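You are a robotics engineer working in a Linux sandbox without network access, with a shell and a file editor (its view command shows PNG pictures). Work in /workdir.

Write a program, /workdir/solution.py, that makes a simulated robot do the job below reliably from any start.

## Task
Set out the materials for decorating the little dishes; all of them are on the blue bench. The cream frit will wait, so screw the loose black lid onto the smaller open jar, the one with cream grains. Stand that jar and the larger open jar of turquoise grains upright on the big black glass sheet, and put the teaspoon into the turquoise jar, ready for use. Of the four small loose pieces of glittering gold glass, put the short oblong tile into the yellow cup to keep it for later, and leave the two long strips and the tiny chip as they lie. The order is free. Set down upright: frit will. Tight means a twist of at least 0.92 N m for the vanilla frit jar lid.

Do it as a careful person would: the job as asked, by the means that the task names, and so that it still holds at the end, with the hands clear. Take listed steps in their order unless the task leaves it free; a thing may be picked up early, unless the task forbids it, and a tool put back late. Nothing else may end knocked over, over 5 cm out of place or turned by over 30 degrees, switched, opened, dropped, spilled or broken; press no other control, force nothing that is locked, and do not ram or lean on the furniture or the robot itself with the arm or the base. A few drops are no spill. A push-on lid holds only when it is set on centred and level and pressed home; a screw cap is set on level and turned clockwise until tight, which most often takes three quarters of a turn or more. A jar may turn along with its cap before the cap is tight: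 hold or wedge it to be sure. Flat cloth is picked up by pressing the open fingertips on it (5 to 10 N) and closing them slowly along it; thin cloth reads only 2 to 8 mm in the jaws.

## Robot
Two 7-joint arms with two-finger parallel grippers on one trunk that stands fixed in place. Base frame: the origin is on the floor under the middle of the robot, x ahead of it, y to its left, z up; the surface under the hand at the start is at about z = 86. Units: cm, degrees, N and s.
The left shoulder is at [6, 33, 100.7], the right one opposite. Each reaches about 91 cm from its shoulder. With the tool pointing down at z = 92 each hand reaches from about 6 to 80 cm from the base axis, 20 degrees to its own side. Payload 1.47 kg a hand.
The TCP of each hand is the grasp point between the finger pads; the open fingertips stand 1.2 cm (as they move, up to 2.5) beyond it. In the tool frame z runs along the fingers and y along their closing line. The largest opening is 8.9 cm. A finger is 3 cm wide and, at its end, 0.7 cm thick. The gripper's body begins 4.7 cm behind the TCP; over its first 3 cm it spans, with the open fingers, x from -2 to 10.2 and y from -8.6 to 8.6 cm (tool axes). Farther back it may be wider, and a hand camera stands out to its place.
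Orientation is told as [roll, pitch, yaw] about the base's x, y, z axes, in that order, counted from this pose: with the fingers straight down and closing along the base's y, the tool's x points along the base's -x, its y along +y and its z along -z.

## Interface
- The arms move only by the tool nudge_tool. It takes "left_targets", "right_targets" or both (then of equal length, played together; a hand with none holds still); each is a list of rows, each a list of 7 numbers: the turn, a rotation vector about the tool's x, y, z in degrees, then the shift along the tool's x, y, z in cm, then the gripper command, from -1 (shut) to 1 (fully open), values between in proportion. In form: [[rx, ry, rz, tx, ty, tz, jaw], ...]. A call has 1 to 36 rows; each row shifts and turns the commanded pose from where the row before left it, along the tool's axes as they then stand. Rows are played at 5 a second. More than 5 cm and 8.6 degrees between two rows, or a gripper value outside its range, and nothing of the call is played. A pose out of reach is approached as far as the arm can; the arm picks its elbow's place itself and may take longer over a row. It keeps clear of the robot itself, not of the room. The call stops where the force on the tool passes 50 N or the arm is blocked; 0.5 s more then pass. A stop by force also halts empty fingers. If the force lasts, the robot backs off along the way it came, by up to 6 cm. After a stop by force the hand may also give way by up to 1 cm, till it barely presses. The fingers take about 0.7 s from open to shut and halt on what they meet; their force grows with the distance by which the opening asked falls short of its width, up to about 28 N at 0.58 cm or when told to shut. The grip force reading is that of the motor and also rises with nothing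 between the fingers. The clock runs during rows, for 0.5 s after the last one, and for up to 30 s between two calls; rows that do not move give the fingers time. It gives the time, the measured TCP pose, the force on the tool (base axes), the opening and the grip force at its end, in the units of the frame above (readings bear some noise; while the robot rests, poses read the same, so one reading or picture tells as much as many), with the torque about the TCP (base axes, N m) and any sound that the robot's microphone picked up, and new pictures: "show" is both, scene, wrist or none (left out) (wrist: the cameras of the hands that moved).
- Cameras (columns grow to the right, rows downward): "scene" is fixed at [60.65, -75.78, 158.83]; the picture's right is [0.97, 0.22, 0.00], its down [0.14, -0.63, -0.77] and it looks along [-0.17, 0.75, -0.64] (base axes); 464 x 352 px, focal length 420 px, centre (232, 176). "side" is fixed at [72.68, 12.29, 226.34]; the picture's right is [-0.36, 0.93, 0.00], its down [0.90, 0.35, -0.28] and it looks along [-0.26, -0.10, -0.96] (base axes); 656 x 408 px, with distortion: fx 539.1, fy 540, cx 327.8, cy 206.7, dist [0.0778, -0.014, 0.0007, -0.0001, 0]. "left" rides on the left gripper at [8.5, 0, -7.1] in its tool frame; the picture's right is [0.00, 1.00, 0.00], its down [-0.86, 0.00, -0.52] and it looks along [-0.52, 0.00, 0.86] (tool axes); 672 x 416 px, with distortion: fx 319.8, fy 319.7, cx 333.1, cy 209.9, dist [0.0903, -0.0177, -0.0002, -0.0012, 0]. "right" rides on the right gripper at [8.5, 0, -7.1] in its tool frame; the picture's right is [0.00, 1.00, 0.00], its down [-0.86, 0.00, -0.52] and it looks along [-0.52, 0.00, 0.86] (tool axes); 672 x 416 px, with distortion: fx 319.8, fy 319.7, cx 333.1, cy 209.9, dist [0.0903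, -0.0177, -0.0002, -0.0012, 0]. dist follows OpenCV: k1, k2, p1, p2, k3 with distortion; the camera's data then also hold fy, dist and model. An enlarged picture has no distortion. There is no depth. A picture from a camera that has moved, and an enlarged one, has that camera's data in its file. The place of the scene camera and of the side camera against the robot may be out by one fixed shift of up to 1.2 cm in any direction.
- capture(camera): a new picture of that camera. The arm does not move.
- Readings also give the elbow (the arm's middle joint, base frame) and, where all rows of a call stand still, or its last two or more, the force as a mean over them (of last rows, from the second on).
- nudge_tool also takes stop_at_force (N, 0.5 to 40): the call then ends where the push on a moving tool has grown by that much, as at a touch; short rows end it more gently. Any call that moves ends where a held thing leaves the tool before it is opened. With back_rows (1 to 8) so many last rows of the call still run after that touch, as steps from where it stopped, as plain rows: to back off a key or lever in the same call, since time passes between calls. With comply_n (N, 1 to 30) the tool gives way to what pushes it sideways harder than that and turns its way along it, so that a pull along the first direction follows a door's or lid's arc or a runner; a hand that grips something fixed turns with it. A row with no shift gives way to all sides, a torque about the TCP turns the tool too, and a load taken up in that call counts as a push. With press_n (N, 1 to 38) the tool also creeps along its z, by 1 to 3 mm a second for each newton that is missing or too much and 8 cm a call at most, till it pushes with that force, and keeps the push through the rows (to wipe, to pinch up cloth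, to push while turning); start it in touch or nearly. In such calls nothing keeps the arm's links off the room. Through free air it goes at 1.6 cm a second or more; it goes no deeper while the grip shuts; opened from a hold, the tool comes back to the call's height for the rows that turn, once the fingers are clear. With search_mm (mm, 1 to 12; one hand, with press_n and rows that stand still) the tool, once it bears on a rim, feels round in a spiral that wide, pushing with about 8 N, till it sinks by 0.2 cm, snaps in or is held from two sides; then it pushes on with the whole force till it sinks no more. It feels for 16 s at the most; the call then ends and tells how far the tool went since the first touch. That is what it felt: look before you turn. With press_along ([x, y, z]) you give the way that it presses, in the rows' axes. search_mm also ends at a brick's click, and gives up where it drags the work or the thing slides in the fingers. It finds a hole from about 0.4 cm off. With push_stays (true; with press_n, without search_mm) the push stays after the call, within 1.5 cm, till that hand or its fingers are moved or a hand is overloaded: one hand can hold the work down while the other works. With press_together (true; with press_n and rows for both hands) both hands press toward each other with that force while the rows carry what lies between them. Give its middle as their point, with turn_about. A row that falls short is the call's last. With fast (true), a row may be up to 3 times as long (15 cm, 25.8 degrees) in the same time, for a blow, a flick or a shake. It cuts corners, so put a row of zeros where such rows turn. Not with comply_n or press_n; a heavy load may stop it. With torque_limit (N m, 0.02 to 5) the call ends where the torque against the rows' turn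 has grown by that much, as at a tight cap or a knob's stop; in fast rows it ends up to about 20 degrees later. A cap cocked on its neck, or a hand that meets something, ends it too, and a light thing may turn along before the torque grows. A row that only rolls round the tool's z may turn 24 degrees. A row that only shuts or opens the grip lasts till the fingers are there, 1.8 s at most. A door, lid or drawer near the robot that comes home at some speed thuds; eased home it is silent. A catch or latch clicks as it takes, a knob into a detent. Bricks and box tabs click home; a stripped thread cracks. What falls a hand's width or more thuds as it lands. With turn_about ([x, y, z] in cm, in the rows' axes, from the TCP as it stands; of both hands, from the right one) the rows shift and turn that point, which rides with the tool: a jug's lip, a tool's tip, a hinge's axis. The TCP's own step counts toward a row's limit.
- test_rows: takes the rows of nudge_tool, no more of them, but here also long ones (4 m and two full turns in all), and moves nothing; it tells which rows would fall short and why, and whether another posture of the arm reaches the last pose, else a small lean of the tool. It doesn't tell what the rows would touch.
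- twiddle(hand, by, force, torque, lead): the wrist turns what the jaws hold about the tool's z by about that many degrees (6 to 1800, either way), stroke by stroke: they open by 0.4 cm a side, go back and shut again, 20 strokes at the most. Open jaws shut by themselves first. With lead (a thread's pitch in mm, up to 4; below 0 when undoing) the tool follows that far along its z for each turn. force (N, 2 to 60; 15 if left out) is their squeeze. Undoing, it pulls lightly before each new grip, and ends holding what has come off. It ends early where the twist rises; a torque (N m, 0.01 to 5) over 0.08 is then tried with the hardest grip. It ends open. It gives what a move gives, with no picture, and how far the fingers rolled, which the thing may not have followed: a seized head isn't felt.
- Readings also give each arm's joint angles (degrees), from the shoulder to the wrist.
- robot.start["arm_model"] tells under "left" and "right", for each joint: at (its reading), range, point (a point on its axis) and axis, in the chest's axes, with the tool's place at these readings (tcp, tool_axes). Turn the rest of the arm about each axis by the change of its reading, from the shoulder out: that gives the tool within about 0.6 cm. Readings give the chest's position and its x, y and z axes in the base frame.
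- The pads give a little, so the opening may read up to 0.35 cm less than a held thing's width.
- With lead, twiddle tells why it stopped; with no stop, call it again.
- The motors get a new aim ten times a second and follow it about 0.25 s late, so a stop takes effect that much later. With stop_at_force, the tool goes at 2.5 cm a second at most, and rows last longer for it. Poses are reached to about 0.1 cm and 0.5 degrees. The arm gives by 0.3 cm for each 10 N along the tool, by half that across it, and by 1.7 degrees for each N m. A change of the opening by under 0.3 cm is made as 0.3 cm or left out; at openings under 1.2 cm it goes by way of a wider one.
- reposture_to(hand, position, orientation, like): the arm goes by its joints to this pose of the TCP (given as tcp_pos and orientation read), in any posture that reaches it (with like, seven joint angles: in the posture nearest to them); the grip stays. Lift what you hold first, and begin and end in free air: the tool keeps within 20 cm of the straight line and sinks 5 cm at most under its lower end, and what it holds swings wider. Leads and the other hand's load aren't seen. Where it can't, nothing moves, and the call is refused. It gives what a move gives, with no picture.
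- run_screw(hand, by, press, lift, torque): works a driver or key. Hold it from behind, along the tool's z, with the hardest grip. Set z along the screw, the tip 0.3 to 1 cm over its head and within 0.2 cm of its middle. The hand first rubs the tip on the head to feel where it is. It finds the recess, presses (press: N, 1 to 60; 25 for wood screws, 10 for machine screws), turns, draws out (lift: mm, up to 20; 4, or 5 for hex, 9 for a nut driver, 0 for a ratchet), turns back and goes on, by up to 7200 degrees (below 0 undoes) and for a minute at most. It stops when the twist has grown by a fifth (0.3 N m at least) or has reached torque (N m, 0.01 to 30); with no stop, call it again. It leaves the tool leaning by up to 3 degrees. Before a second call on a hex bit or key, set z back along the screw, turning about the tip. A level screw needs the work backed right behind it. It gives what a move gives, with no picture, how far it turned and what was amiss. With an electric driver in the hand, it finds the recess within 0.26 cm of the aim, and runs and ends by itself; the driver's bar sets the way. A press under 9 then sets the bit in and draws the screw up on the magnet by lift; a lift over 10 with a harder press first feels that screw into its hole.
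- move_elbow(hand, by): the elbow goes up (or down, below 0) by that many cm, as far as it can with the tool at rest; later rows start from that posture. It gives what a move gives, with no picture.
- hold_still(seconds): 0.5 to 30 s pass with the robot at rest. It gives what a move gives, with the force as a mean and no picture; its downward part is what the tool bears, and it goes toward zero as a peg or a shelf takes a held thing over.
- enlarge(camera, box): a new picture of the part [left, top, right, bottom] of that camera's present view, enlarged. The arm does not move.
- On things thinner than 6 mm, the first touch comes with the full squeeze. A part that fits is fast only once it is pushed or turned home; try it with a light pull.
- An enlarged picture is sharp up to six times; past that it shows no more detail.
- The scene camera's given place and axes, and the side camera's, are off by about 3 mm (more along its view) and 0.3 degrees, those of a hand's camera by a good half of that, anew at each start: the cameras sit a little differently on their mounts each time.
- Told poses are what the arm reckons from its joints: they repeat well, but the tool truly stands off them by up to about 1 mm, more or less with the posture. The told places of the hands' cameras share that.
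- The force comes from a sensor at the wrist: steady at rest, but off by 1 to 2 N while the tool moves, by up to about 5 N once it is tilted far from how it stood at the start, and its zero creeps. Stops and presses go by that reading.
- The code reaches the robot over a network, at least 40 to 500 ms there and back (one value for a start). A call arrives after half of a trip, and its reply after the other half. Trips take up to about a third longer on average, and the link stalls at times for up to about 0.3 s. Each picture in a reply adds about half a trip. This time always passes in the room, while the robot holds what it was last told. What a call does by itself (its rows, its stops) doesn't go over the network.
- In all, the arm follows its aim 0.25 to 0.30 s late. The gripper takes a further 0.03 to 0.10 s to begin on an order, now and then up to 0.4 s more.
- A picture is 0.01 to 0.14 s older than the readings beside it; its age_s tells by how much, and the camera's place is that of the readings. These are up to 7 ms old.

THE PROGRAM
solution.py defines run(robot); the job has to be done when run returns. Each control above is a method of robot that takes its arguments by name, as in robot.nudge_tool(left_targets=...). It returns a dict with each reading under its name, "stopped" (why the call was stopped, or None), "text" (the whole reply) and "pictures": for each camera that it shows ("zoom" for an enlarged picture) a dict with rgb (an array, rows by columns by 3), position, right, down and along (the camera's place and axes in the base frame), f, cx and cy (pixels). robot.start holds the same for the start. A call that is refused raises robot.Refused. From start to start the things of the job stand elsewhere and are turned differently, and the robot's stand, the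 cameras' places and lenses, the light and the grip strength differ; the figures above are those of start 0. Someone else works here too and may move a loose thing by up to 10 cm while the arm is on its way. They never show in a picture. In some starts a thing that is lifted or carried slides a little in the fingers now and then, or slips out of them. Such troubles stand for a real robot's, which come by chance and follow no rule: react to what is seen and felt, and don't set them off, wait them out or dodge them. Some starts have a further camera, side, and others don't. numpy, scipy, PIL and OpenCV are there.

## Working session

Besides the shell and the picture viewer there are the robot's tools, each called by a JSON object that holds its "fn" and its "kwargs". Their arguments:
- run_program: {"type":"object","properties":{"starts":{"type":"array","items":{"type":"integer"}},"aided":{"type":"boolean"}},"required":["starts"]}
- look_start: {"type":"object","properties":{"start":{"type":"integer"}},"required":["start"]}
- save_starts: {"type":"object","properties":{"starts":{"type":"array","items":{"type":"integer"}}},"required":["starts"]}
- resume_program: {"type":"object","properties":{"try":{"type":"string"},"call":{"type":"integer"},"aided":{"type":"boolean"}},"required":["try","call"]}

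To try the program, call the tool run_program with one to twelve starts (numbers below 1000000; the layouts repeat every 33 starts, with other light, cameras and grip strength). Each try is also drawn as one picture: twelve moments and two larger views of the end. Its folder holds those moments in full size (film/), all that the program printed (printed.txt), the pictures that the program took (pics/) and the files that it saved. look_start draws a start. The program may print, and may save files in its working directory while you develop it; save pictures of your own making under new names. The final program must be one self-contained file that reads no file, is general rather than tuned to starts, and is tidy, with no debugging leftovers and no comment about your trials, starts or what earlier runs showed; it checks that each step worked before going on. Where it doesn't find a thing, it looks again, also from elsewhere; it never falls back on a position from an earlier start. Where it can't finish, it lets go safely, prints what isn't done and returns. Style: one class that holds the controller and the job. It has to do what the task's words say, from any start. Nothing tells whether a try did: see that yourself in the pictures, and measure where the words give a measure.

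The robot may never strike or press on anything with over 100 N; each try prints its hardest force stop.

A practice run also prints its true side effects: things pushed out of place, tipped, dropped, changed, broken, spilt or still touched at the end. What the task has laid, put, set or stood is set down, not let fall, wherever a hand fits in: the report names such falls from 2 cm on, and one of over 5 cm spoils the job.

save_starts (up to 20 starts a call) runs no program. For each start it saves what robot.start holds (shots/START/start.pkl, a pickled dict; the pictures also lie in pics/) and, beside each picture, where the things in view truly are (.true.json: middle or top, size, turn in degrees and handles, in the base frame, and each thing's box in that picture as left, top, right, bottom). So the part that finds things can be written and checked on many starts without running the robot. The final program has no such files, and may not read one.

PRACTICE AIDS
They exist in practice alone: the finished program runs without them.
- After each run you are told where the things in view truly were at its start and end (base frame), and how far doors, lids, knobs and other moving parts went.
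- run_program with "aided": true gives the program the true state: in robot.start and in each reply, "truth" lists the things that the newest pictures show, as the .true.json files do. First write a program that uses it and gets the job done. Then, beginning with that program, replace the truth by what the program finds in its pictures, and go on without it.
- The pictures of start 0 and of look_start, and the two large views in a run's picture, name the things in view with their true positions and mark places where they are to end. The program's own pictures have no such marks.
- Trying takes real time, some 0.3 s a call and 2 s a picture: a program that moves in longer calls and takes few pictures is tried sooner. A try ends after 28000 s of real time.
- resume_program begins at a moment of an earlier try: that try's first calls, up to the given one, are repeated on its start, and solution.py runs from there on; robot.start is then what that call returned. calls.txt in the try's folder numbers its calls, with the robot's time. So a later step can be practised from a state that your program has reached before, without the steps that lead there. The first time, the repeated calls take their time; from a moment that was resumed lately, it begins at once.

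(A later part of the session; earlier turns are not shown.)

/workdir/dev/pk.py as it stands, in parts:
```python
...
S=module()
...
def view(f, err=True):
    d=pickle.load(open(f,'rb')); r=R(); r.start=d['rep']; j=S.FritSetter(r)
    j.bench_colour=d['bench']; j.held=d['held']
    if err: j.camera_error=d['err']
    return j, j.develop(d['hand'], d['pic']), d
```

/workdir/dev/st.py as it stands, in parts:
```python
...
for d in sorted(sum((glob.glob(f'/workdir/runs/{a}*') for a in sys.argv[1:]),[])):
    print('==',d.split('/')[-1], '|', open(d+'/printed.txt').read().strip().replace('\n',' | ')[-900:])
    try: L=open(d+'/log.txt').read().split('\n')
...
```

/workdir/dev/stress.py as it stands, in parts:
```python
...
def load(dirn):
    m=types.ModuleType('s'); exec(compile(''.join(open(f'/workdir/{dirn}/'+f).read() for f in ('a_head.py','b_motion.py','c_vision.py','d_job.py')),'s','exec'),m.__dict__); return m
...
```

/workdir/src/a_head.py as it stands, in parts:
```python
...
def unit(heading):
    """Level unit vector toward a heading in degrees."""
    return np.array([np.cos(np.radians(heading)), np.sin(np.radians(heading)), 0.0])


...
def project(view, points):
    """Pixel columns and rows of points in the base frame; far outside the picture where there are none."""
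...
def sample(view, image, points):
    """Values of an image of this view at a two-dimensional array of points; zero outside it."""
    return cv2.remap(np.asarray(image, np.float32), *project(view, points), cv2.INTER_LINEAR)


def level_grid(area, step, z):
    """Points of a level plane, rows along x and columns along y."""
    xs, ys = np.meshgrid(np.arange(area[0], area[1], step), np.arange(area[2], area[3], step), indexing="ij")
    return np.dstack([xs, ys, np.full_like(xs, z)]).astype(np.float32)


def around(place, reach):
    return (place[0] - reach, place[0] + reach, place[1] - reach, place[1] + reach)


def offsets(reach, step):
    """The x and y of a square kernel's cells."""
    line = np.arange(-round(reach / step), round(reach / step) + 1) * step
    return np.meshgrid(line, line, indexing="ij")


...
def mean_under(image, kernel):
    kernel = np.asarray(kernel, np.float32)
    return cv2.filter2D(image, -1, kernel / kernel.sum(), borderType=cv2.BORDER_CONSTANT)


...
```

```bash
cd /workdir; sed -n 250,500p src/d_job.py
```

```text
        if not self.stands_on_sheet(name):
            raise RuntimeError(f"the {name} does not stand on the sheet")

    def stand_turquoise(self):
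        self.stand_jar("turquoise jar", ("right", "left"))

    def stand_cream(self):
        self.stand_jar("closed jar", ("left", "right"))

    def take_spoon(self, hand):
        """Pick up the spoon near the end of its handle, the hand leaning back from the bowl."""
        def along(spoon):
            middle = outward(hand, spoon["place"])
            return middle + np.clip(wrap(spoon["heading"] - middle), -172, 172)

        for _ in range(2):
            self.set_jaws(hand, SPOON_WIDTH + 2.0)
            spoon = self.locate(hand, "spoon", along, 14.0, twice=hand not in self.camera_error)
            pose = astride(hand, spoon, -3.6, 0, 30)
            if arm_allows(hand, pose, wrist=175) and self.room(hand, [pose, raised(pose, 6.0)], ignored=("spoon",)) > 0.3:
                return self.pinch(hand, "spoon", pose, SPOON_WIDTH, SPOON_LENGTH)
            grips = list(itertools.product((-2.0, 0.0, -4.0, -5.5), (0, 180), (0, 25, -25)))
            self.make_room(hand, "spoon", pose, grips, SPOON_WIDTH, SPOON_LENGTH)
        raise RuntimeError("there is no room at the spoon")

    def spoon_is_in_jar(self, hand, heading):
        """Look into the turquoise jar from one side after another until the spoon's handle is seen."""
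        self.set_jaws(hand, OPEN)
        for turn in (0, 40, -40, 110, 180, -110):
            if self.shows_handle_in(self.locate(hand, "turquoise jar", lambda _: heading + turn, 24.0)):
                self.loose.discard("spoon")
                break
        return "spoon" not in self.loose

    def put_spoon(self, hand="right"):
        """Take the spoon by its handle, tip it bowl down and stand it in the turquoise jar."""
        self.take_turn(hand)
        if "spoon" not in self.things and not any("spoon" in seen for _, seen in self.surveys(hand)):
            if self.spoon_is_in_jar(hand, 0.0):
                return
        self.known(hand, "turquoise jar")
        self.take_spoon(hand)
        spoon = self.held[hand]
        self.skim(hand, "turquoise jar", 14.0)

        def dipped(jar, heading, height):
            return stance(hand, at(jar["place"], BENCH + height) - aim(heading, -50) @ spoon["points"][-1], heading, -50)

        def beside_jar(jar):
            headings = outward(hand, jar["place"]) + np.array([-150, -130, -110, -90, 90, 110, 130, 150])
            choices = [[dipped(jar, heading, 2.0)] for heading in headings if arm_allows(hand, dipped(jar, heading, 13.0), 1.0)]
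            return self.roomiest(hand, choices, ignored=("turquoise jar",))[0][3]

        jar = self.locate(hand, "turquoise jar", beside_jar, 19.5)
        if not self.stands_on_sheet("turquoise jar"):
            self.done.discard(self.stand_turquoise)
            raise RuntimeError("the turquoise jar is no longer on the sheet")
        heading = self.now(hand)[3]
        self.need_room(hand, dipped(jar, heading, 2.0), "turquoise jar")
        self.fly(hand, dipped(jar, heading, 13.0), step=2.5)
        self.move(hand, dipped(jar, heading, 8.0), step=0.5, stop_at_force=2.0)
        # With its bowl this deep in the jar, the spoon may turn or slide in the fingers.
        self.held[hand] = None
        self.touch_down(hand, 3.0, force=2.0, step=0.5) or self.touch_down(hand, 4.6, force=2.0, step=0.2)
        if self.width(hand) > SPOON_WIDTH - 0.3 and self.now(hand)[2] > dipped(jar, heading, 4.5)[2]:
            self.held[hand] = spoon
            raise RuntimeError("the spoon did not get down into the jar")
        self.set_jaws(hand, SPOON_WIDTH + 0.8)
        self.things.pop("spoon")
        pose = self.now(hand)
        self.move(hand, pose - np.array([*8 * aim(*pose[3:])[:, 2], 0, 0]), step=1.0)
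        self.withdraw(hand)
        if not self.spoon_is_in_jar(hand, heading):
            raise RuntimeError("the spoon is not seen in the jar")

    def can_cap_at(self, place, margin=0.0):
        """Whether the left hand reaches the cream jar at a place and has room to turn all round on its lid."""
        poses = [stance("left", at(place, BENCH + ROUND["closed jar"]["grip"][0]), heading) for heading in range(0, 360, 20)]
        return (arm_allows("left", raised(poses[0], 10), margin)
                and self.room("left", poses, 7.9, CREAM_PARTS) > 0.5 + margin)

    def bring_to_hand(self, name):
        """Carry the open or closed cream jar to the nearest place where it can be held and its lid turned."""
        def suits(place):
            return abs(place[1]) < 20 and self.can_cap_at(place, 1.5) and self.holding_stances(place, 1.0) is not None

        hand = "left" if can_lift_at("left", self.things[name]["place"]) else "right"
        self.take_turn(hand)
        self.carry(hand, name, self.bench_spot(hand, name, ROUND[name]["radius"], suits))
        self.withdraw(hand)
        self.take_turn("left")

    def start_lid(self, hand="left"):
        """Set the lid on the jar of cream grains and run it down its thread."""
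        self.take_turn(hand)
        if not self.can_cap_at(self.known(hand, "cream jar")["place"]):
            self.bring_to_hand("cream jar")
        jar = self.known(hand, "cream jar")
        off_centre = self.take_round(hand, "lid", liked=outward(hand, jar["place"]) + 150, twice=True)
        height = self.pose(hand)[0][2] - self.foot_height("lid") + LID_SEAT
        self.move(hand, raised(self.now(hand), 1.5), step=0.6)
        self.skim(hand, "cream jar", 12.0)
        jar = self.locate(hand, "cream jar", lambda jar: outward(hand, jar["place"]) + 150, 12.7, stand_off=5.0)
        heading = self.now(hand)[3]
        seated = stance(hand, at(jar["place"], self.foot_height("cream jar") + height) - off_centre * unit(heading), heading)
        self.need_room(hand, seated, "cream jar")
        idle = self.seat_lid(hand, seated)
        start = raised(self.now(hand), -0.1)
        centre = start[:3] + off_centre * unit(heading)
        turns = [np.array([*(centre - off_centre * unit(heading - turn) - UP * THREAD_PITCH * turn / 450), heading - turn, 0])
                 for turn in np.arange(0, 263, 7.5)]
        clear = list(itertools.takewhile(lambda pose: self.room(hand, [pose], ignored=("cream jar",)) > 0.5, turns))
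        self.play(hand, clear, torque_limit=0.3)
        self.move(hand, raised(self.now(hand), 0.8), step=0.2)
        self.rest(hand, 4)
        if idle[0, 2] - self.wrench(hand)[0, 2] < 0.9:
            raise RuntimeError("the lid does not bear the jar when it is lifted")
        self.loose = self.loose - {"lid", "cream jar"} | {"closed jar"}
        self.things.pop("lid")
        self.things["closed jar"] = self.things.pop("cream jar")
        self.held[hand].update(name="closed jar", low=raised(self.now(hand), -0.8))
        self.touch_down(hand, 1.5, step=0.1)
        self.release(hand)

    def seat_lid(self, hand, seated):
        """Lower the lid over the neck, and give the wrench that the hand felt while the lid hung free.

        Where the lid rides on the rim, it is lifted and shifted toward the side that bears. Where it meets the jar at
        another height, it may sit askew in the fingers and is taken anew; the next try allows a little more play.
        """
        self.move(hand, raised(seated, 2.5), raised(seated, 1.5), step=1.0)
        for shift in np.linspace(0.14, 0.07, 12):
            self.rest(hand, 3)
            if abs(self.width(hand) - self.held[hand]["width"]) > 0.025:
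                raise RuntimeError("the lid slid in the fingers")
            idle = self.wrench(hand)
            above = (self.touch_down(hand, 2.2, step=0.1) or BENCH) - seated[2]
            if abs(above) < self.seat_play:
                return idle
            if abs(above - LID_DEPTH) > self.seat_play:
                self.seat_play = min(self.seat_play + 0.05, 0.45)
                raise RuntimeError("the lid met the jar neither at its rim nor at its thread")
            self.play(hand, [raised(self.now(hand), -0.2)] * 3)
            force, moment = self.wrench(hand) - idle
            if force[2] > 1.5:
                toward = np.array([-moment[1], moment[0]])
                seated[:2] = self.pose(hand)[0][:2] + shift * toward / max(np.linalg.norm(toward), 0.02)
                self.move(hand, raised(self.now(hand), 0.5), raised(seated, self.now(hand)[2] + 0.5 - seated[2]), step=0.5)
        raise RuntimeError("the lid would not go over the neck")

    def holding_stances(self, place, margin=0.0):
        """The stances in which the right hand comes from the side to hold a jar; None if it cannot do so there."""
        if any(apart(place, other) < 8 + margin for other in self.awkward):
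            return None
        choices = [[stance("right", at(place, BENCH + HOLDING_HEIGHT) - back * unit(heading), heading, HOLDING_LEAN)
                    for back in (5.0, 0.0)] for heading in (90, 100, 80, 110, 70) if heading > 70 or place[0] > 38 + margin]
        return next((poses for poses in choices if self.room("right", poses, OPEN, CREAM_PARTS) > 1.2 + margin), None)

    def hold_jar(self, hand, back, around_jar):
        self.take_turn(hand)
        self.set_jaws(hand, OPEN)
        self.reposture(hand, stance(hand, FREE_AIR, 90, HOLDING_LEAN), HOLDING_POSTURE)
        self.move(hand, raised(back, BENCH + 24 - back[2]), step=2.5)
        self.move(hand, back, around_jar, step=0.5, stop_at_force=5.0)
        self.set_jaws(hand, 0.0)
        self.rest(hand, 1)
        if abs(self.width(hand) - 2 * ROUND["closed jar"]["radius"]) > 0.45:
            raise RuntimeError("the holding hand missed the jar")

    def tighten_lid(self, hand="left", holder="right"):
        """Hold the jar with one hand and turn the lid tight with the other."""
        if self.twist >= AIMED_TWIST:
            return
        self.take_turn(hand)
        jar = self.locate(hand, "closed jar", lambda _: self.now(hand)[3], 19.4)
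        if not self.can_cap_at(jar["place"]) or self.holding_stances(jar["place"]) is None:
            self.bring_to_hand("closed jar")
            jar = self.locate(hand, "closed jar", lambda _: self.now(hand)[3], 19.4)
        stances = self.holding_stances(jar["place"])
        if stances is None:
            raise RuntimeError("there is no room to hold the jar")
        self.awkward.append(jar["place"])
        self.hold_jar(holder, *stances)
        heading = min(stances[1][3] + 25, outward(hand, jar["place"]) + WRIST_RANGE)
        self.set_jaws(hand, 7.9)
        self.fly(hand, stance(hand, at(jar["place"], BENCH + 19.4), heading))
        lid = self.fit_circle(self.look(hand), "closed jar", at(jar["place"], self.foot_height("closed jar") + 9.4), least=0.35)
        if lid is None:
            raise RuntimeError("the lid is not seen on the held jar")
        self.things["closed jar"]["place"] = lid["place"]
        pose = stance(hand, at(lid["place"], self.foot_height("closed jar") + ROUND["closed jar"]["grip"][0]), heading)
        self.move(hand, raised(pose, 2.6), step=1.0)
        self.move(hand, pose, step=0.5, stop_at_force=4.0)
        self.awkward.pop()
        self.twist_tight(hand, pose, heading - stances[1][3] + 35)
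        self.withdraw(hand)
        self.withdraw(holder)
        if self.twist < TIGHT + 0.05:
            raise RuntimeError(f"the lid took a twist of only {self.twist:.2f} N m")

    def twist_tight(self, hand, pose, stroke):
        """Turn the lid clockwise, stroke by stroke and ever less at a time, noting the greatest twist that it takes."""
        for _ in range(8):
            self.move(hand, pose, step=0.5)
            idle = self.wrench(hand)[1, 2]
            self.set_jaws(hand, 0.0)
            if abs(self.width(hand) - ROUND["closed jar"]["grip"][1]) > 0.45:
                raise RuntimeError("the fingers missed the lid")
            turned, stalls = 0.0, 0
            while turned < stroke and self.twist < AIMED_TWIST and stalls < 6:
                turned += np.clip((AIMED_TWIST + 0.05 - self.twist) / 0.065, 2.5, 15.0)
                end = pose - np.array([0, 0, 0, min(turned, stroke), 0])
                if self.play(hand, between(self.now(hand), end, 1.0, 3.0) + [end]):
                    raise RuntimeError("the hand was stopped while turning the lid")
                twist = self.wrench(hand)[1, 2] - idle
                stalls = stalls + 1 if 0.6 < twist < self.twist + 0.02 else 0
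                self.twist = max(self.twist, twist)
            self.release(hand)
            if self.twist >= AIMED_TWIST:
                return

    def run(self):
        steps = [(self.keep_tile, None, "the tile is not in the cup"),
                 (self.stand_turquoise, None, "the turquoise jar is not on the sheet"),
                 (self.put_spoon, self.stand_turquoise, "the spoon is not in the turquoise jar"),
                 (self.start_lid, None, "the lid is not on its jar"),
                 (self.tighten_lid, self.start_lid, "the lid is not tight"),
                 (self.stand_cream, self.tighten_lid, "the cream jar is not on the sheet")]
        self.note([self.develop(hand, self.robot.start["pictures"][hand]) for hand in SIDE])
        for _ in range(3):
            for step, needed, _ in steps:
                for _ in range(3):
                    if step in self.done or (needed and needed not in self.done):
                        break
                    try:
                        step()
                        self.done.add(step)
                    except Exception as trouble:
                        print(f"Setback in {step.__name__}: {trouble}")
                        self.free_hands()
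        self.free_hands()
        undone = [words for step, _, words in steps if step not in self.done]
        print("Not done: " + "; ".join(undone) + "." if undone else "The job is done.")


def run(robot):
    FritSetter(robot).run()
```

```bash
cd /workdir; cat dev/pk.py; cat dev/x_edge.py; ls runs/034_start4 | head -40; cat dev/trace.py
```

```text
import pickle, sys, numpy as np, cv2
sys.path.insert(0,'/workdir')
import importlib.util
def module():
    import types
    m=types.ModuleType('sol')
    src=''.join(open('/workdir/src/'+f).read() for f in ('a_head.py','b_motion.py','c_vision.py','d_job.py'))
    exec(compile(src,'sol','exec'),m.__dict__); return m
S=module()
class R: pass
def view(f, err=True):
    d=pickle.load(open(f,'rb')); r=R(); r.start=d['rep']; j=S.FritSetter(r)
    j.bench_colour=d['bench']; j.held=d['held']
    if err: j.camera_error=d['err']
    return j, j.develop(d['hand'], d['pic']), d


def run(robot):
    import pickle
    j = FritSetter(robot); h = "left"
    j.opening[h] = j.width(h)
    j.set_jaws(h, 2.35)
    def shot(tag, place, heading, height=11.0, off=0.0):
        j.fly(h, stance(h, at(place, BENCH + height) - off * unit(heading), heading))
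        rep = robot.capture(camera=h)
        pickle.dump(dict(pic=rep["pictures"][h], hand=h, rep={k: v for k, v in j.reading.items() if k not in ('pictures', 'truth')}, held=j.held, err={}, bench={}), open(f'{tag}_{h}.pkl', 'wb'))
        print(tag, [(t["centre"], t["yaw"], t["tilt"]) for t in rep.get("truth", []) if "tile" in t["name"]])
    P = np.array([67.9, 9.0])
    for k, hd in enumerate((57, 12, -22, -77, -122, -170)): shot(f"e{k}", P, hd)
    j.set_jaws(h, 0.0)
    d = unit(-22)
    a = stance(h, at(P, BENCH + 0.3 + 1.2 + 2.45) - 2.2 * d, -112)
    j.fly(h, raised(a, 4)); j.move(h, a, step=0.6); j.move(h, a + [*(2.4 * d), 0, 0], step=0.3); j.move(h, raised(j.now(h), 5))
    j.set_jaws(h, 2.35)
    for k, hd in enumerate((-122, -77, -22, 12, 57)): shot(f"f{k}", P, hd)
calls.txt
e0_left.pkl
e1_left.pkl
e2_left.pkl
e3_left.pkl
e4_left.pkl
e5_left.pkl
f0_left.pkl
f1_left.pkl
f2_left.pkl
f3_left.pkl
f4_left.pkl
film
film.png
pics
printed.txt
solution.py


# ---- development tracing
LIMIT = 10
SHORT={'frit cup':'cup','vanilla frit jar lid':'lid','turquoise frit jar':'tur','vanilla frit jar':'van','teaspoon':'spn','dichroic glass tile':'tile'}
class Traced:
    def __init__(s, robot):
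        s.r = robot; s.start = robot.start; s.Refused = robot.Refused; s.f = open('log.txt', 'w'); s.n = 0; s.job = None; s.views = 0
    def log(s, *a):
        print(*a, file=s.f, flush=True)
    def __getattr__(s, name):
        def call(**kw):
            import sys
            fr = sys._getframe(1); chain = []
            while fr and fr.f_code.co_name != 'run':
                chain.append(fr.f_code.co_name); fr = fr.f_back
            try: rep = getattr(s.r, name)(**kw)
            except s.Refused as e:
                s.log('REFUSED', name, e); raise
            s.n += 1
            where = '>'.join([c for c in chain[::-1] if c not in ('play','move','rest','look','stand_jar') and c[0] != '<'][-3:])
            if 'clock' in rep:
                h = kw.get('hand') or ('left' if 'left_targets' in kw else 'right')
                s.log(f"{s.n} {rep['clock']} {where} {h[0]} n{len(kw.get(h+'_targets',[]))} p={rep[h+'_tcp_pos']} o={rep[h+'_orientation']} F={rep[h+'_wrist_force']} M={rep[h+'_moment']} w={rep[h+'_gripper_width']} g={rep[h+'_grasp_force']} q7={rep[h+'_joint angles'][6]:.0f} {('STOP '+str(rep['stopped'])[:90]) if rep['stopped'] else ''}".replace(', ', ','))
                for ln in rep['text'].split('\n'):
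                    if not ln.startswith(('left_', 'right_', 'chest', 'clock', 'left joints', 'right joints', 'stopped in')) and 'mean' not in ln: s.log('     |', ln[:200])
            else:
                s.log(s.n, where, name, kw, ' '.join(f"{SHORT[t['name']]}{t['centre']}/{t['yaw']:.0f}/{t['tilt']}".replace(', ', ',') for t in rep.get('truth', []) if t['name'] in SHORT))
            return rep
        return call


def run(robot):
    import pickle
    t = Traced(robot); job = FritSetter(t)
    find = job.find
    def logged(view, name, area=WORK_AREA):
        f = find(view, name, area)
        t.log('        find', name, f and {k: np.round(v, 2).tolist() for k, v in f.items()}); return f
    job.find = logged
    develop = job.develop
    def kept(hand, picture):
        pickle.dump(dict(pic=picture, hand=hand, rep={k: v for k, v in job.reading.items() if k not in ('pictures', 'truth')}, held=job.held, err=job.camera_error, bench=job.bench_colour), open(f'v{t.n:03d}_{hand}.pkl', 'wb'))
        return develop(hand, picture)
    job.develop = kept
    free = job.free_hands; count = []
    def freed():
        t.log('FREE HANDS'); free(); count.append(1)
        if len(count) > LIMIT: raise SystemExit
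    job.free_hands = freed
    try: job.run()
    except SystemExit: print("aborted")
    finally: t.log('camera error', job.camera_error)
```

```bash
cd /workdir; cat > dev/v1.py <<'E'
import sys; sys.path.insert(0,'dev')
from pk import *
ims=[]
for t in ['e0','e1','e2','e3','e4','e5','f0','f1','f2','f3','f4']:
    j,v,d=view(f'runs/034_start4/{t}_left.pkl')
    u,w=S.project(v,np.array([[67.9,9.0,86.5]])); u=int(u[0]); w=int(w[0])
    im=np.pad(v['rgb'],((150,150),(150,150),(0,0)))[w+150-110:w+150+110,u+150-130:u+150+130]
    im=np.uint8(255*(im/255)**0.7)
    ims.append(cv2.resize(im,None,fx=1.5,fy=1.5,interpolation=cv2.INTER_CUBIC))
ims.append(0*ims[0])
cv2.imwrite('/tmp/o.png',np.vstack([np.hstack(ims[i:i+4]) for i in (0,4,8)])[...,::-1])
E
python3 dev/v1.py
```

```text
(no output)
```

View /tmp/o.png

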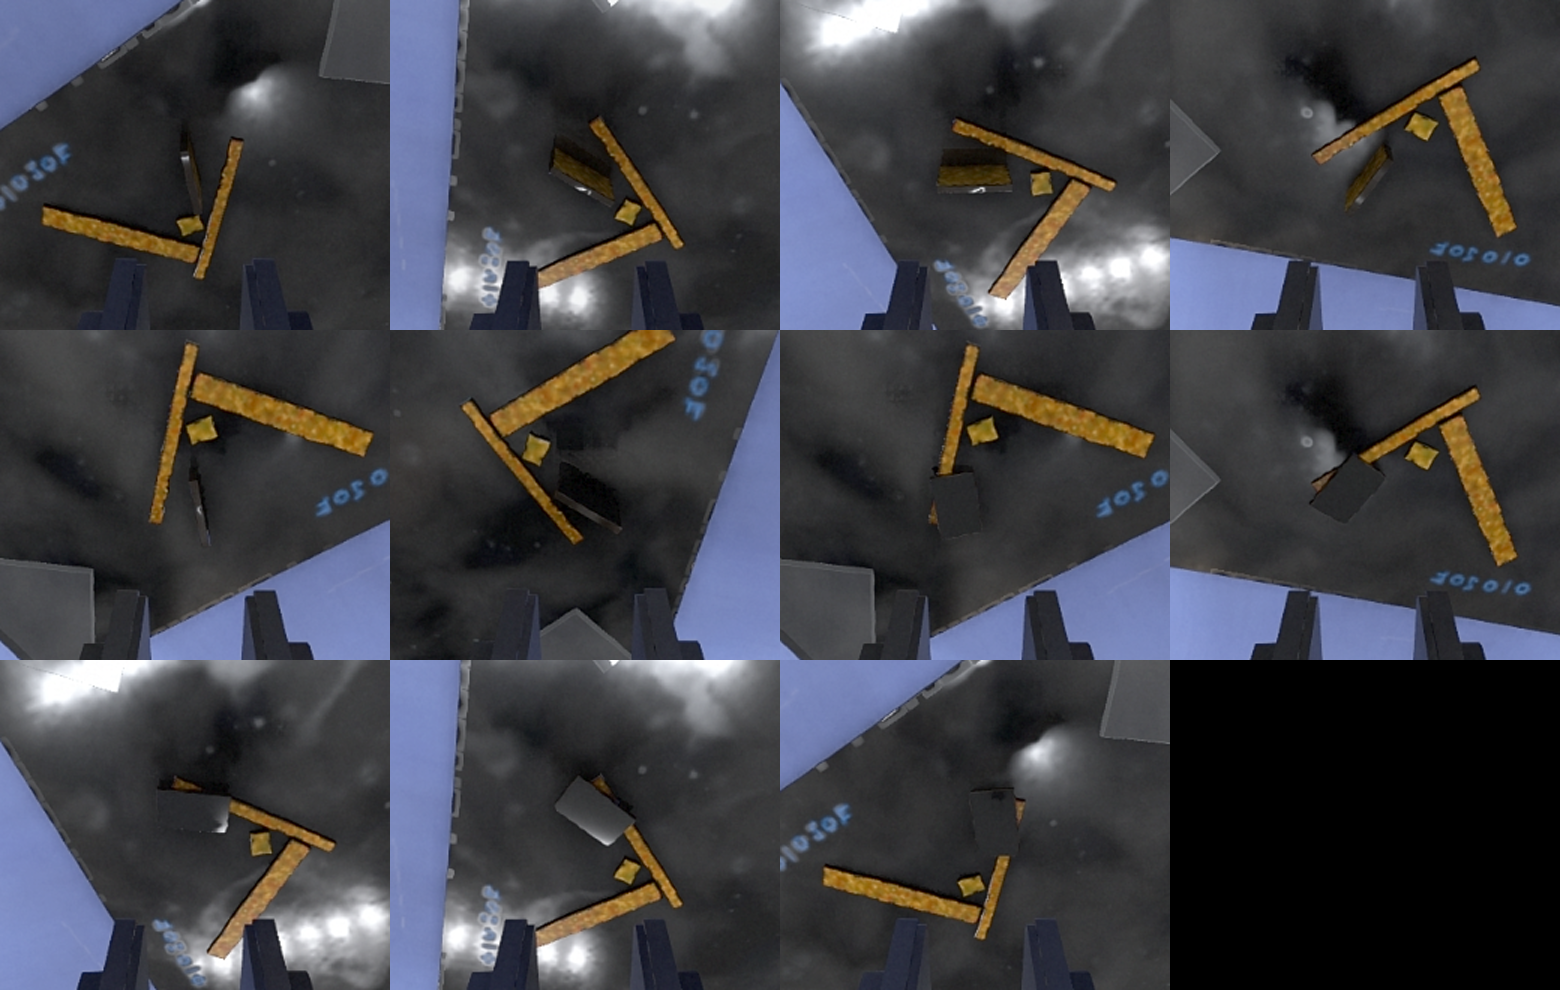

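```bash
cd /workdir; grep -H "keep_tile" runs/02[3-9]_*/printed.txt runs/03*/printed.txt | sed 's/runs\///; s/\/printed.txt//' | cut -c1-150; ls -d runs/02[3-9]_* runs/03* | wc -l
```

```text
023_start103:Setback in keep_tile: the tile did not get down into the cup
026_start117:Setback in keep_tile: the tile slipped out of the fingers
026_start122:Setback in keep_tile: the tile slipped out of the fingers
026_start122:Setback in keep_tile: the fingers missed the tile
026_start122:Setback in keep_tile: the fingers missed the tile
026_start122:Setback in keep_tile: the fingers missed the tile
026_start122:Setback in keep_tile: the fingers missed the tile
026_start122:Setback in keep_tile: the fingers missed the tile
026_start122:Setback in keep_tile: the fingers missed the tile
026_start122:Setback in keep_tile: the fingers missed the tile
026_start122:Setback in keep_tile: the fingers missed the tile
030_start136:Setback in keep_tile: the tile slipped out of the fingers
030_start139:Setback in keep_tile: the tile slipped out of the fingers
030_start162:Setback in keep_tile: the tile slipped out of the fingers
033_start16:Setback in keep_tile: the tile slipped out of the fingers
033_start4:Setback in keep_tile: the tile slipped out of the fingers
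033_start4:Setback in keep_tile: the place of the tile could not be confirmed
033_start4:Setback in keep_tile: the tile is nowhere to be seen
033_start4:Setback in keep_tile: the tile is nowhere to be seen
033_start4:Setback in keep_tile: the tile is nowhere to be seen
033_start4:Setback in keep_tile: the tile is nowhere to be seen
033_start4:Setback in keep_tile: the tile is nowhere to be seen
033_start4:Setback in keep_tile: the tile is nowhere to be seen
033_start4:Setback in keep_tile: the tile is nowhere to be seen
75
```

```bash
cd /workdir; cat dev/lg.sh; W=200 dev/lg.sh 033_start4 1 24 'tile'
```

```text
#!/bin/bash
# lg.sh run from to [findname]
awk -v a=$2 -v b=$3 -v f="${4:-NONE}" '/^[0-9]+ /{n=$1} n>=a && n<=b { if ($1=="find") { if ($2 ~ f) print } else print }' /workdir/runs/$1/log.txt | sed -e 's/stopped in row \([0-9]*\) ([a-z]* hand): /r\1 /' -e 's/the force on the tool changed.*/touch/' -e "s/capture {'camera': '[a-z]*'}/CAP/" -e 's/locate>sight/L>s/' | cut -c1-${W:-215}
1 12.3 take_turn>to_viewpoint>fly r n36 p=[35.6,-56.04,120.12] o=[0.1,-0.1,90.0] F=[0.0,0.3,-0.1] M=[-0.05,0.0,0.0] w=8.88 g=0.0 q7=58 
2 14.3 take_turn>to_viewpoint>fly r n7 p=[36.01,-61.96,119.84] o=[0.2,0.0,45.2] F=[0.1,0.0,-0.6] M=[0.01,0.03,-0.01] w=8.88 g=0.1 q7=94 
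3 15.7 keep_tile>set_jaws l n2 p=[38.64,6.29,119.34] o=[0.0,0.0,0.0] F=[-0.2,-0.3,0.3] M=[0.04,-0.03,0.0] w=2.38 g=0.1 q7=-141 
4 17.2 surveys>to_viewpoint>fly l n4 p=[34.99,12.04,127.0] o=[0.0,0.0,0.0] F=[0.0,-0.2,0.0] M=[0.03,-0.01,-0.01] w=2.38 g=0.1 q7=-145 
5 locate>known>surveys CAP 
        find tile {'place': [66.22, 8.79], 'heading': 57.79, 'score': 0.94}
6 27.5 L>s>fly l n36 p=[41.49,32.86,108.26] o=[0.0,0.2,-90.1] F=[-0.2,-0.4,-0.2] M=[0.05,-0.02,-0.01] w=2.38 g=0.0 q7=84 
7 30.7 L>s>fly l n13 p=[43.67,39.92,102.0] o=[-0.1,0.1,-0.2] F=[0.0,0.3,0.3] M=[-0.04,0.02,0.0] w=2.38 g=0.0 q7=162 
8 tile_is_kept>L>s CAP 
9 38.7 L>s>fly l n36 p=[63.52,12.54,102.04] o=[0.0,-0.2,94.8] F=[0.0,0.1,0.2] M=[-0.02,-0.01,0.0] w=2.38 g=0.0 q7=-54 
10 41.1 L>s>fly l n9 p=[66.27,8.75,96.97] o=[0.1,0.1,57.7] F=[-0.1,-0.2,0.2] M=[0.03,0.0,0.0] w=2.38 g=0.1 q7=-86 
11 take_tile>L>s CAP 
        find tile {'place': [66.24, 8.87], 'heading': 56.57, 'score': 0.9}
12 47.1 L>s>fly l n25 p=[66.31,8.8,97.08] o=[0.0,-0.1,-123.3] F=[-0.1,0.1,0.3] M=[-0.02,-0.01,0.0] w=2.38 g=0.0 q7=84 
13 take_tile>L>s CAP 
        find tile {'place': [66.19, 8.83], 'heading': 56.91, 'score': 0.9}
14 49.9 take_tile>pinch>land l n9 p=[66.78,9.59,90.12] o=[-0.1,-0.2,-122.9] F=[0.1,-0.2,0.1] M=[0.03,0.02,0.0] w=2.38 g=0.0 q7=84 
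15 51.1 take_tile>pinch>land l n3 p=[66.77,9.57,90.14] o=[-0.1,-0.2,-122.9] F=[0.0,-0.1,0.5] M=[0.01,0.0,0.0] w=2.38 g=0.1 q7=84 
16 54.0 pinch>land>touch_down l n17 p=[66.82,9.58,88.82] o=[-0.1,-0.2,-122.9] F=[-0.1,0.1,0.7] M=[-0.01,-0.02,-0.01] w=2.38 g=0.0 q7=84 STOP r11 touch
17 55.0 pinch>grasp>set_jaws l n2 p=[66.82,9.57,88.82] o=[-0.1,-0.2,-122.9] F=[0.2,0.1,0.8] M=[-0.02,0.03,0.0] w=1.82 g=7.6 q7=84 
18 55.9 take_tile>pinch>grasp l n1 p=[66.82,9.57,88.82] o=[-0.1,-0.2,-122.9] F=[0.2,-0.1,0.7] M=[0.01,0.03,-0.01] w=1.82 g=6.9 q7=84 
19 57.4 keep_tile>take_tile>pinch l n4 p=[66.79,9.62,90.62] o=[-0.1,-0.2,-122.9] F=[0.2,0.0,0.7] M=[0.01,0.03,0.0] w=1.49 g=0.0 q7=84 STOP r4 the held thing left the tool; the commanded pose is now th
20 59.0 take_tile>pinch>check_hold r n0 p=[36.01,-61.96,119.85] o=[0.2,0.0,45.2] F=[0.2,0.3,-0.4] M=[-0.04,0.03,0.0] w=8.88 g=0.1 q7=94 
FREE HANDS
21 61.4 freed>free_hands>withdraw l n9 p=[65.3,10.22,107.02] o=[-0.1,-0.2,-122.9] F=[0.1,0.1,0.5] M=[-0.01,0.02,0.0] w=1.49 g=0.0 q7=82 
22 62.4 take_turn>to_viewpoint>fly r n2 p=[36.01,-61.94,119.96] o=[0.2,0.0,45.2] F=[0.2,0.3,-0.3] M=[-0.04,0.03,-0.01] w=8.88 g=0.0 q7=94 
23 63.6 keep_tile>set_jaws l n2 p=[65.3,10.21,106.99] o=[-0.1,-0.2,-122.9] F=[0.0,-0.2,0.4] M=[0.04,-0.01,0.0] w=2.38 g=0.0 q7=82 
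24 66.9 L>s>fly l n13 p=[37.46,36.55,102.01] o=[-0.1,-0.2,-122.9] F=[0.2,-0.3,0.3] M=[0.04,0.03,0.0] w=2.38 g=0.0 q7=49 
```

```bash
cd /workdir; for r in 026_start117 026_start122 030_start136 030_start139 030_start162 033_start16; do echo == $r; grep -B3 -m1 "held thing left" runs/$r/log.txt | cut -c1-150; done; echo; grep -h "held thing left" runs/02[6-9]*/log.txt runs/03[0-3]*/log.txt | awk '{print $3,$4,$5,$6}' | sed 's/,[^,]*,/ /' | sort | cut -c1-100
```

```text
== 026_start117
15 44.7 take_tile>pinch>touch_down l n17 p=[66.9,14.59,88.88] o=[0.0,-0.2,-123.1] F=[-0.3,-0.2,0.9] M=[0.06,-0.03,0.0] w=2.35 g=0.2 q7=51 STOP stopped
16 46.0 pinch>grasp>set_jaws l n2 p=[66.9,14.59,88.89] o=[0.0,-0.2,-123.0] F=[-0.1,-0.2,0.3] M=[0.05,0.02,0.0] w=1.8 g=9.7 q7=51 
17 47.0 take_tile>pinch>grasp l n1 p=[66.9,14.59,88.89] o=[0.0,-0.2,-123.0] F=[-0.2,0.1,0.3] M=[0.0,-0.01,0.0] w=1.8 g=9.7 q7=51 
18 48.3 keep_tile>take_tile>pinch l n4 p=[66.87,14.62,90.73] o=[0.0,-0.2,-123.0] F=[0.0,-0.1,-0.1] M=[0.02,0.0,0.0] w=1.49 g=0.0 q7=51 STOP stopped in
== 026_start122
14 37.9 keep_tile>skim>lift_elbow l n0 p=[66.73,9.29,90.68] o=[0.1,0.0,-123.2] F=[0.4,-0.2,0.1] M=[0.01,0.08,0.01] w=1.36 g=0.0 q7=72 
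     | left hand out of reach, approached as far as the arm can: row 1
FREE HANDS
15 38.6 freed>free_hands>withdraw l n9 p=[66.75,9.38,91.2] o=[0.1,0.0,-123.1] F=[0.1,-0.2,0.2] M=[0.03,0.03,0.0] w=1.36 g=0.0 q7=72 STOP stopped in ro
== 030_start136
11 37.9 pinch>land>touch_down l n17 p=[66.84,9.63,88.74] o=[0.1,0.2,-123.0] F=[-0.1,0.2,1.0] M=[-0.02,0.02,0.0] w=2.35 g=0.5 q7=66 STOP stopped in row
12 39.3 pinch>grasp>set_jaws l n2 p=[66.83,9.63,88.75] o=[0.1,0.2,-123.1] F=[0.0,0.1,0.4] M=[-0.02,0.02,0.0] w=1.8 g=7.2 q7=66 
13 40.4 take_tile>pinch>grasp l n1 p=[66.83,9.63,88.75] o=[0.1,0.2,-123.0] F=[0.0,0.1,0.5] M=[-0.04,0.03,0.0] w=1.8 g=6.8 q7=66 
14 41.9 keep_tile>take_tile>pinch l n4 p=[66.79,9.58,90.58] o=[0.2,0.2,-123.0] F=[0.0,-0.2,0.3] M=[0.02,0.0,-0.01] w=1.49 g=0.0 q7=67 STOP stopped in 
== 030_start139
11 33.5 pinch>grasp>set_jaws l n2 p=[66.63,19.13,88.73] o=[-0.1,0.1,-123.4] F=[-0.1,0.5,0.7] M=[-0.05,0.01,0.0] w=1.81 g=7.8 q7=46 
12 34.3 take_tile>pinch>grasp l n1 p=[66.63,19.13,88.73] o=[-0.1,0.1,-123.4] F=[-0.3,0.5,0.6] M=[-0.06,-0.01,-0.01] w=1.81 g=7.5 q7=46 
13 35.7 keep_tile>take_tile>pinch l n4 p=[66.57,19.12,90.51] o=[-0.1,0.1,-123.4] F=[0.1,0.1,0.2] M=[-0.01,0.02,0.0] w=1.81 g=7.7 q7=46 
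14 36.6 locate>sight>fly l n10 p=[66.59,19.14,96.66] o=[0.2,0.3,-123.4] F=[-0.3,0.0,1.2] M=[-0.03,-0.03,0.01] w=1.48 g=0.0 q7=49 STOP stopped in row 3
== 030_start162
13 35.6 keep_tile>take_tile>pinch l n4 p=[66.8,14.31,90.6] o=[0.1,0.1,-123.1] F=[-0.2,0.0,0.2] M=[-0.01,-0.03,0.0] w=1.79 g=7.4 q7=57 
14 36.8 keep_tile>skim>lift_elbow l n0 p=[66.81,14.31,90.6] o=[0.1,0.1,-123.1] F=[-0.1,0.1,0.2] M=[-0.01,-0.02,0.0] w=1.79 g=8.0 q7=63 
     | left hand out of reach, approached as far as the arm can: row 1
15 38.5 keep_tile>skim l n24 p=[61.69,17.57,90.64] o=[0.3,0.1,-123.1] F=[-0.2,0.1,0.3] M=[0.01,-0.02,-0.01] w=1.56 g=0.1 q7=62 STOP stopped in row 7 (
== 033_start16
15 41.0 keep_tile>take_tile>pinch l n4 p=[71.87,14.61,90.68] o=[-0.1,0.1,-122.7] F=[-0.1,0.0,0.0] M=[0.01,-0.01,-0.01] w=1.81 g=10.5 q7=56 
16 42.5 keep_tile>skim>lift_elbow l n0 p=[71.84,14.66,90.67] o=[0.0,0.2,-122.7] F=[-0.3,-0.1,-0.2] M=[0.02,-0.03,-0.01] w=1.81 g=10.7 q7=65 
     | left hand out of reach, approached as far as the arm can: row 1
17 44.4 keep_tile>skim l n12 p=[66.47,16.8,90.65] o=[0.0,0.1,-122.7] F=[-0.3,0.0,-0.2] M=[0.01,-0.03,0.0] w=1.47 g=0.1 q7=62 STOP stopped in row 7 (le

freed>free_hands>withdraw l n9 p=[66.75 91.2]
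keep_tile>skim l n12 p=[66.47 90.65]
keep_tile>skim l n24 p=[61.69 90.64]
keep_tile>take_tile>pinch l n4 p=[66.79 90.58]
keep_tile>take_tile>pinch l n4 p=[66.79 90.62]
keep_tile>take_tile>pinch l n4 p=[66.87 90.73]
locate>sight>fly l n10 p=[66.59 96.66]
put_spoon>skim r n18 p=[46.03 90.65]
put_spoon>skim r n19 p=[54.85 90.71]
put_spoon>skim r n26 p=[40.25 90.66]
put_spoon>skim r n28 p=[44.15 90.66]
put_spoon>take_spoon>pinch r n4 p=[29.68 90.73]
put_spoon>take_spoon>pinch r n4 p=[40.53 90.76]
put_spoon>take_spoon>pinch r n4 p=[50.51 90.73]
stand_cream>carry l n4 p=[43.38 98.23]
stand_cream>carry>fly l n36 p=[35.0 97.82]
stand_cream>carry>fly l n36 p=[36.15 97.78]
stand_cream>carry>fly l n36 p=[44.09 97.82]
stand_turquoise>carry r n4 p=[37.38 99.75]
stand_turquoise>carry>fly r n31 p=[50.89 99.42]
stand_turquoise>carry>fly r n32 p=[47.37 100.45]
stand_turquoise>carry>fly r n36 p=[33.32 99.38]
stand_vanilla>carry l n4 p=[32.72 97.85]
take_spoon>make_room>fly r n14 p=[41.18 90.35]
```

```bash
cd /workdir; python3 - <<'E'
import json,glob,collections
import numpy as np
seen=collections.defaultdict(list)
for s in range(33):
    d={}
    for f in glob.glob(f'shots/{s}/pics/*.true.json'):
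        t=json.load(open(f))
        if isinstance(t,dict): t=t.get('things',t.get('truth',[]))
        for o in t: d[o['name']]=o
    for n,o in d.items(): seen[n].append(o)
for n,l in seen.items():
    key='centre' if 'centre' in l[0] else 'top'
    P=np.array([o.get(key) for o in l]); print(n,len(l),key,P.min(0),P.max(0),l[0].get('size'))
E
```

```text
dichroic glass tile 33 centre [66.3  8.7 86.4] [71.3 18.7 86.4] [2.8, 1.8, 0.3]
frit cup 33 centre [28.1  3.  88.8] [59.7 57.3 88.8] [6.8, 6.6, 5.5]
vanilla frit jar 33 centre [ 28.6 -19.7  90.5] [50.5 20.6 90.5] [7.4, 7.4, 9.0]
big black glass sheet 33 centre [66.4 -5.7 86.1] [71.4  4.3 86.1] [40.1, 27.7, 0.3]
turquoise frit jar 33 centre [ 29.8 -36.1  91.5] [52.2 -1.9 91.5] [8.0, 8.0, 11.0]
teaspoon 33 centre [ 27.6 -51.1  86.7] [51.7 -9.1 86.7] [14.0, 2.9, 1.4]
vanilla frit jar lid 32 centre [41.   9.  86.8] [46.  19.  86.8] [6.7, 6.6, 1.6]
wide dichroic glass strip 7 centre [63.5  7.9 86.4] [63.5 17.9 86.4] [7.0, 1.0, 0.3]
small dichroic glass chip 4 centre [66.3  6.7 86.4] [66.3 11.7 86.4] [1.0, 0.8, 0.3]
thin dichroic glass strip 3 centre [67.5  6.5 86.4] [67.5 11.5 86.4] [7.1, 0.5, 0.3]
white glass square 10 centre [ 58.5 -33.5  86.1] [ 58.5 -28.5  86.1] [10.0, 10.0, 0.3]
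clear glass strip 1 centre [65.  59.5 86.9] [65.  59.5 86.9] [20.1, 10.0, 0.3]
gridded cutting board 1 centre [67.  59.5 86.4] [67.  59.5 86.4] [37.0, 28.0, 0.8]
```

```bash
cd /workdir; cat > dev/v2.py <<'E'
import sys,time; sys.path.insert(0,'dev')
from pk import *
from scipy.ndimage import gaussian_filter
def outline_score(views, place, z, length, width, eps=0.0004, step=0.06):
    grid=S.level_grid(S.around(place,6.0),step,z)
    T=0
    for v in views:
        flat=cv2.GaussianBlur(S.sample(v,np.log(v['colour']+0.05),grid),(0,0),0.8)
        free=cv2.erode(S.sample(v,v['free'],grid),np.ones((5,5)))>0.99
        gx,gy=np.gradient(flat,axis=(0,1))
        xx,xy,yy=(gx*gx).sum(2),(gx*gy).sum(2),(gy*gy).sum(2)
        T=T+np.dstack([xx-yy,2*xy])*(free/(xx+yy+eps))[...,None]/len(views)
    x,y=S.offsets(1.9,step)
    best=[]
    for h in range(0,180,4):
        c,s,_=S.unit(h); al,ac=x*c+y*s,y*c-x*s
        lengthwise=np.float32(-T@S.unit(2*h)[:2])
        sides=[S.mean_under(lengthwise,(abs(ac-k*width/2)<0.07)&(abs(al)<length/2-0.1)) for k in (-1,1)]
        ends=[S.mean_under(-lengthwise,(abs(al-k*length/2)<0.07)&(abs(ac)<max(width/2-0.1,0.1))) for k in (-1,1)]
        parts=np.array(sides+ends)
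        sc=(parts.mean(0)+parts.min(0))/2
        cell=np.unravel_index(sc.argmax(),sc.shape)
        best.append((round(float(sc[cell]),2),np.round(grid[cell][:2].astype(float),2).tolist(),h))
    return max(best)
if __name__=='__main__':
  V={t:view(f'runs/034_start4/{t}_left.pkl')[1] for t in ['e0','e1','e2','e3','e4','e5','f0','f1','f2','f3','f4']}
  for eps in (0.0004,0.002):
    for t,v in V.items():
        t0=time.time(); print(eps,t,outline_score([v],(66.8,9.6),86.7,2.8,1.8,eps),outline_score([v],(66.8,9.6),88.1,2.8,.3,eps),round(time.time()-t0,1))
    for g in (['e0','e2','e4'],['e1','e3','e5'],['e0','e1','e2','e3','e4','e5'],['f0','f2','f4'],['f0','f1','f2','f3','f4']):
        vs=[V[t] for t in g]; print(eps,g,outline_score(vs,(66.8,9.6),86.7,2.8,1.8,eps),outline_score(vs,(66.8,9.6),88.1,2.8,.3,eps))
E
python3 dev/v2.py
```

```text
0.0004 e0 (0.45, [71.3, 10.14], 40) (0.62, [67.7, 9.12], 64) 0.7
0.0004 e1 (0.49, [67.7, 9.12], 88) (0.62, [67.82, 9.12], 64) 0.7
0.0004 e2 (0.5, [68.0, 9.12], 72) (0.68, [67.76, 9.12], 68) 0.7
0.0004 e3 (0.51, [69.5, 6.12], 136) (0.67, [69.2, 5.34], 136) 0.7
0.0004 e4 (0.42, [65.66, 6.6], 40) (0.61, [62.66, 9.12], 136) 0.7
0.0004 e5 (0.42, [63.74, 10.08], 124) (0.62, [68.18, 5.58], 128) 0.7
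0.0004 f0 (0.42, [68.72, 8.82], 64) (0.62, [70.82, 11.52], 68) 0.7
0.0004 f1 (0.54, [68.78, 8.88], 68) (0.64, [69.2, 5.28], 136) 0.7
0.0004 f2 (0.49, [70.28, 6.9], 132) (0.56, [65.78, 7.14], 104) 0.7
0.0004 f3 (0.65, [68.54, 8.82], 64) (0.71, [69.02, 9.12], 80) 0.7
0.0004 f4 (0.41, [71.42, 10.74], 108) (0.54, [71.18, 11.28], 20) 0.7
0.0004 ['e0', 'e2', 'e4'] (0.2, [70.58, 8.16], 168) (0.53, [67.76, 9.12], 68)
0.0004 ['e1', 'e3', 'e5'] (0.27, [65.84, 8.34], 20) (0.38, [67.76, 9.12], 68)
0.0004 ['e0', 'e1', 'e2', 'e3', 'e4', 'e5'] (0.22, [66.02, 8.34], 20) (0.46, [67.76, 9.12], 68)
0.0004 ['f0', 'f2', 'f4'] (0.39, [68.66, 8.82], 64) (0.31, [70.94, 11.28], 32)
0.0004 ['f0', 'f1', 'f2', 'f3', 'f4'] (0.42, [68.6, 8.88], 68) (0.31, [69.92, 5.94], 128)
0.002 e0 (0.37, [71.24, 10.08], 40) (0.56, [67.7, 9.12], 64) 0.7
0.002 e1 (0.41, [67.64, 9.12], 88) (0.58, [67.76, 9.12], 64) 0.7
0.002 e2 (0.45, [68.0, 9.12], 72) (0.59, [67.76, 9.12], 68) 0.7
0.002 e3 (0.44, [69.5, 6.18], 136) (0.59, [69.2, 5.34], 136) 0.7
0.002 e4 (0.35, [65.66, 6.6], 40) (0.59, [62.66, 9.12], 136) 0.7
0.002 e5 (0.31, [65.66, 7.5], 128) (0.54, [68.36, 7.86], 56) 0.7
0.002 f0 (0.37, [68.72, 8.82], 64) (0.59, [66.86, 6.18], 32) 0.7
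0.002 f1 (0.5, [68.78, 8.88], 68) (0.56, [69.2, 5.28], 136) 0.7
0.002 f2 (0.36, [70.28, 6.96], 132) (0.48, [65.78, 7.14], 104) 0.7
0.002 f3 (0.63, [68.6, 8.82], 64) (0.57, [68.84, 9.12], 72) 0.7
0.002 f4 (0.34, [71.48, 10.74], 108) (0.47, [71.18, 11.28], 20) 0.7
0.002 ['e0', 'e2', 'e4'] (0.16, [71.72, 12.42], 88) (0.5, [67.76, 9.12], 68)
0.002 ['e1', 'e3', 'e5'] (0.21, [65.84, 8.28], 20) (0.35, [67.76, 9.12], 68)
0.002 ['e0', 'e1', 'e2', 'e3', 'e4', 'e5'] (0.16, [69.62, 6.48], 128) (0.42, [67.76, 9.12], 68)
0.002 ['f0', 'f2', 'f4'] (0.32, [68.66, 8.82], 64) (0.26, [67.7, 6.72], 28)
0.002 ['f0', 'f1', 'f2', 'f3', 'f4'] (0.38, [68.66, 8.82], 64) (0.23, [67.76, 6.9], 32)
```

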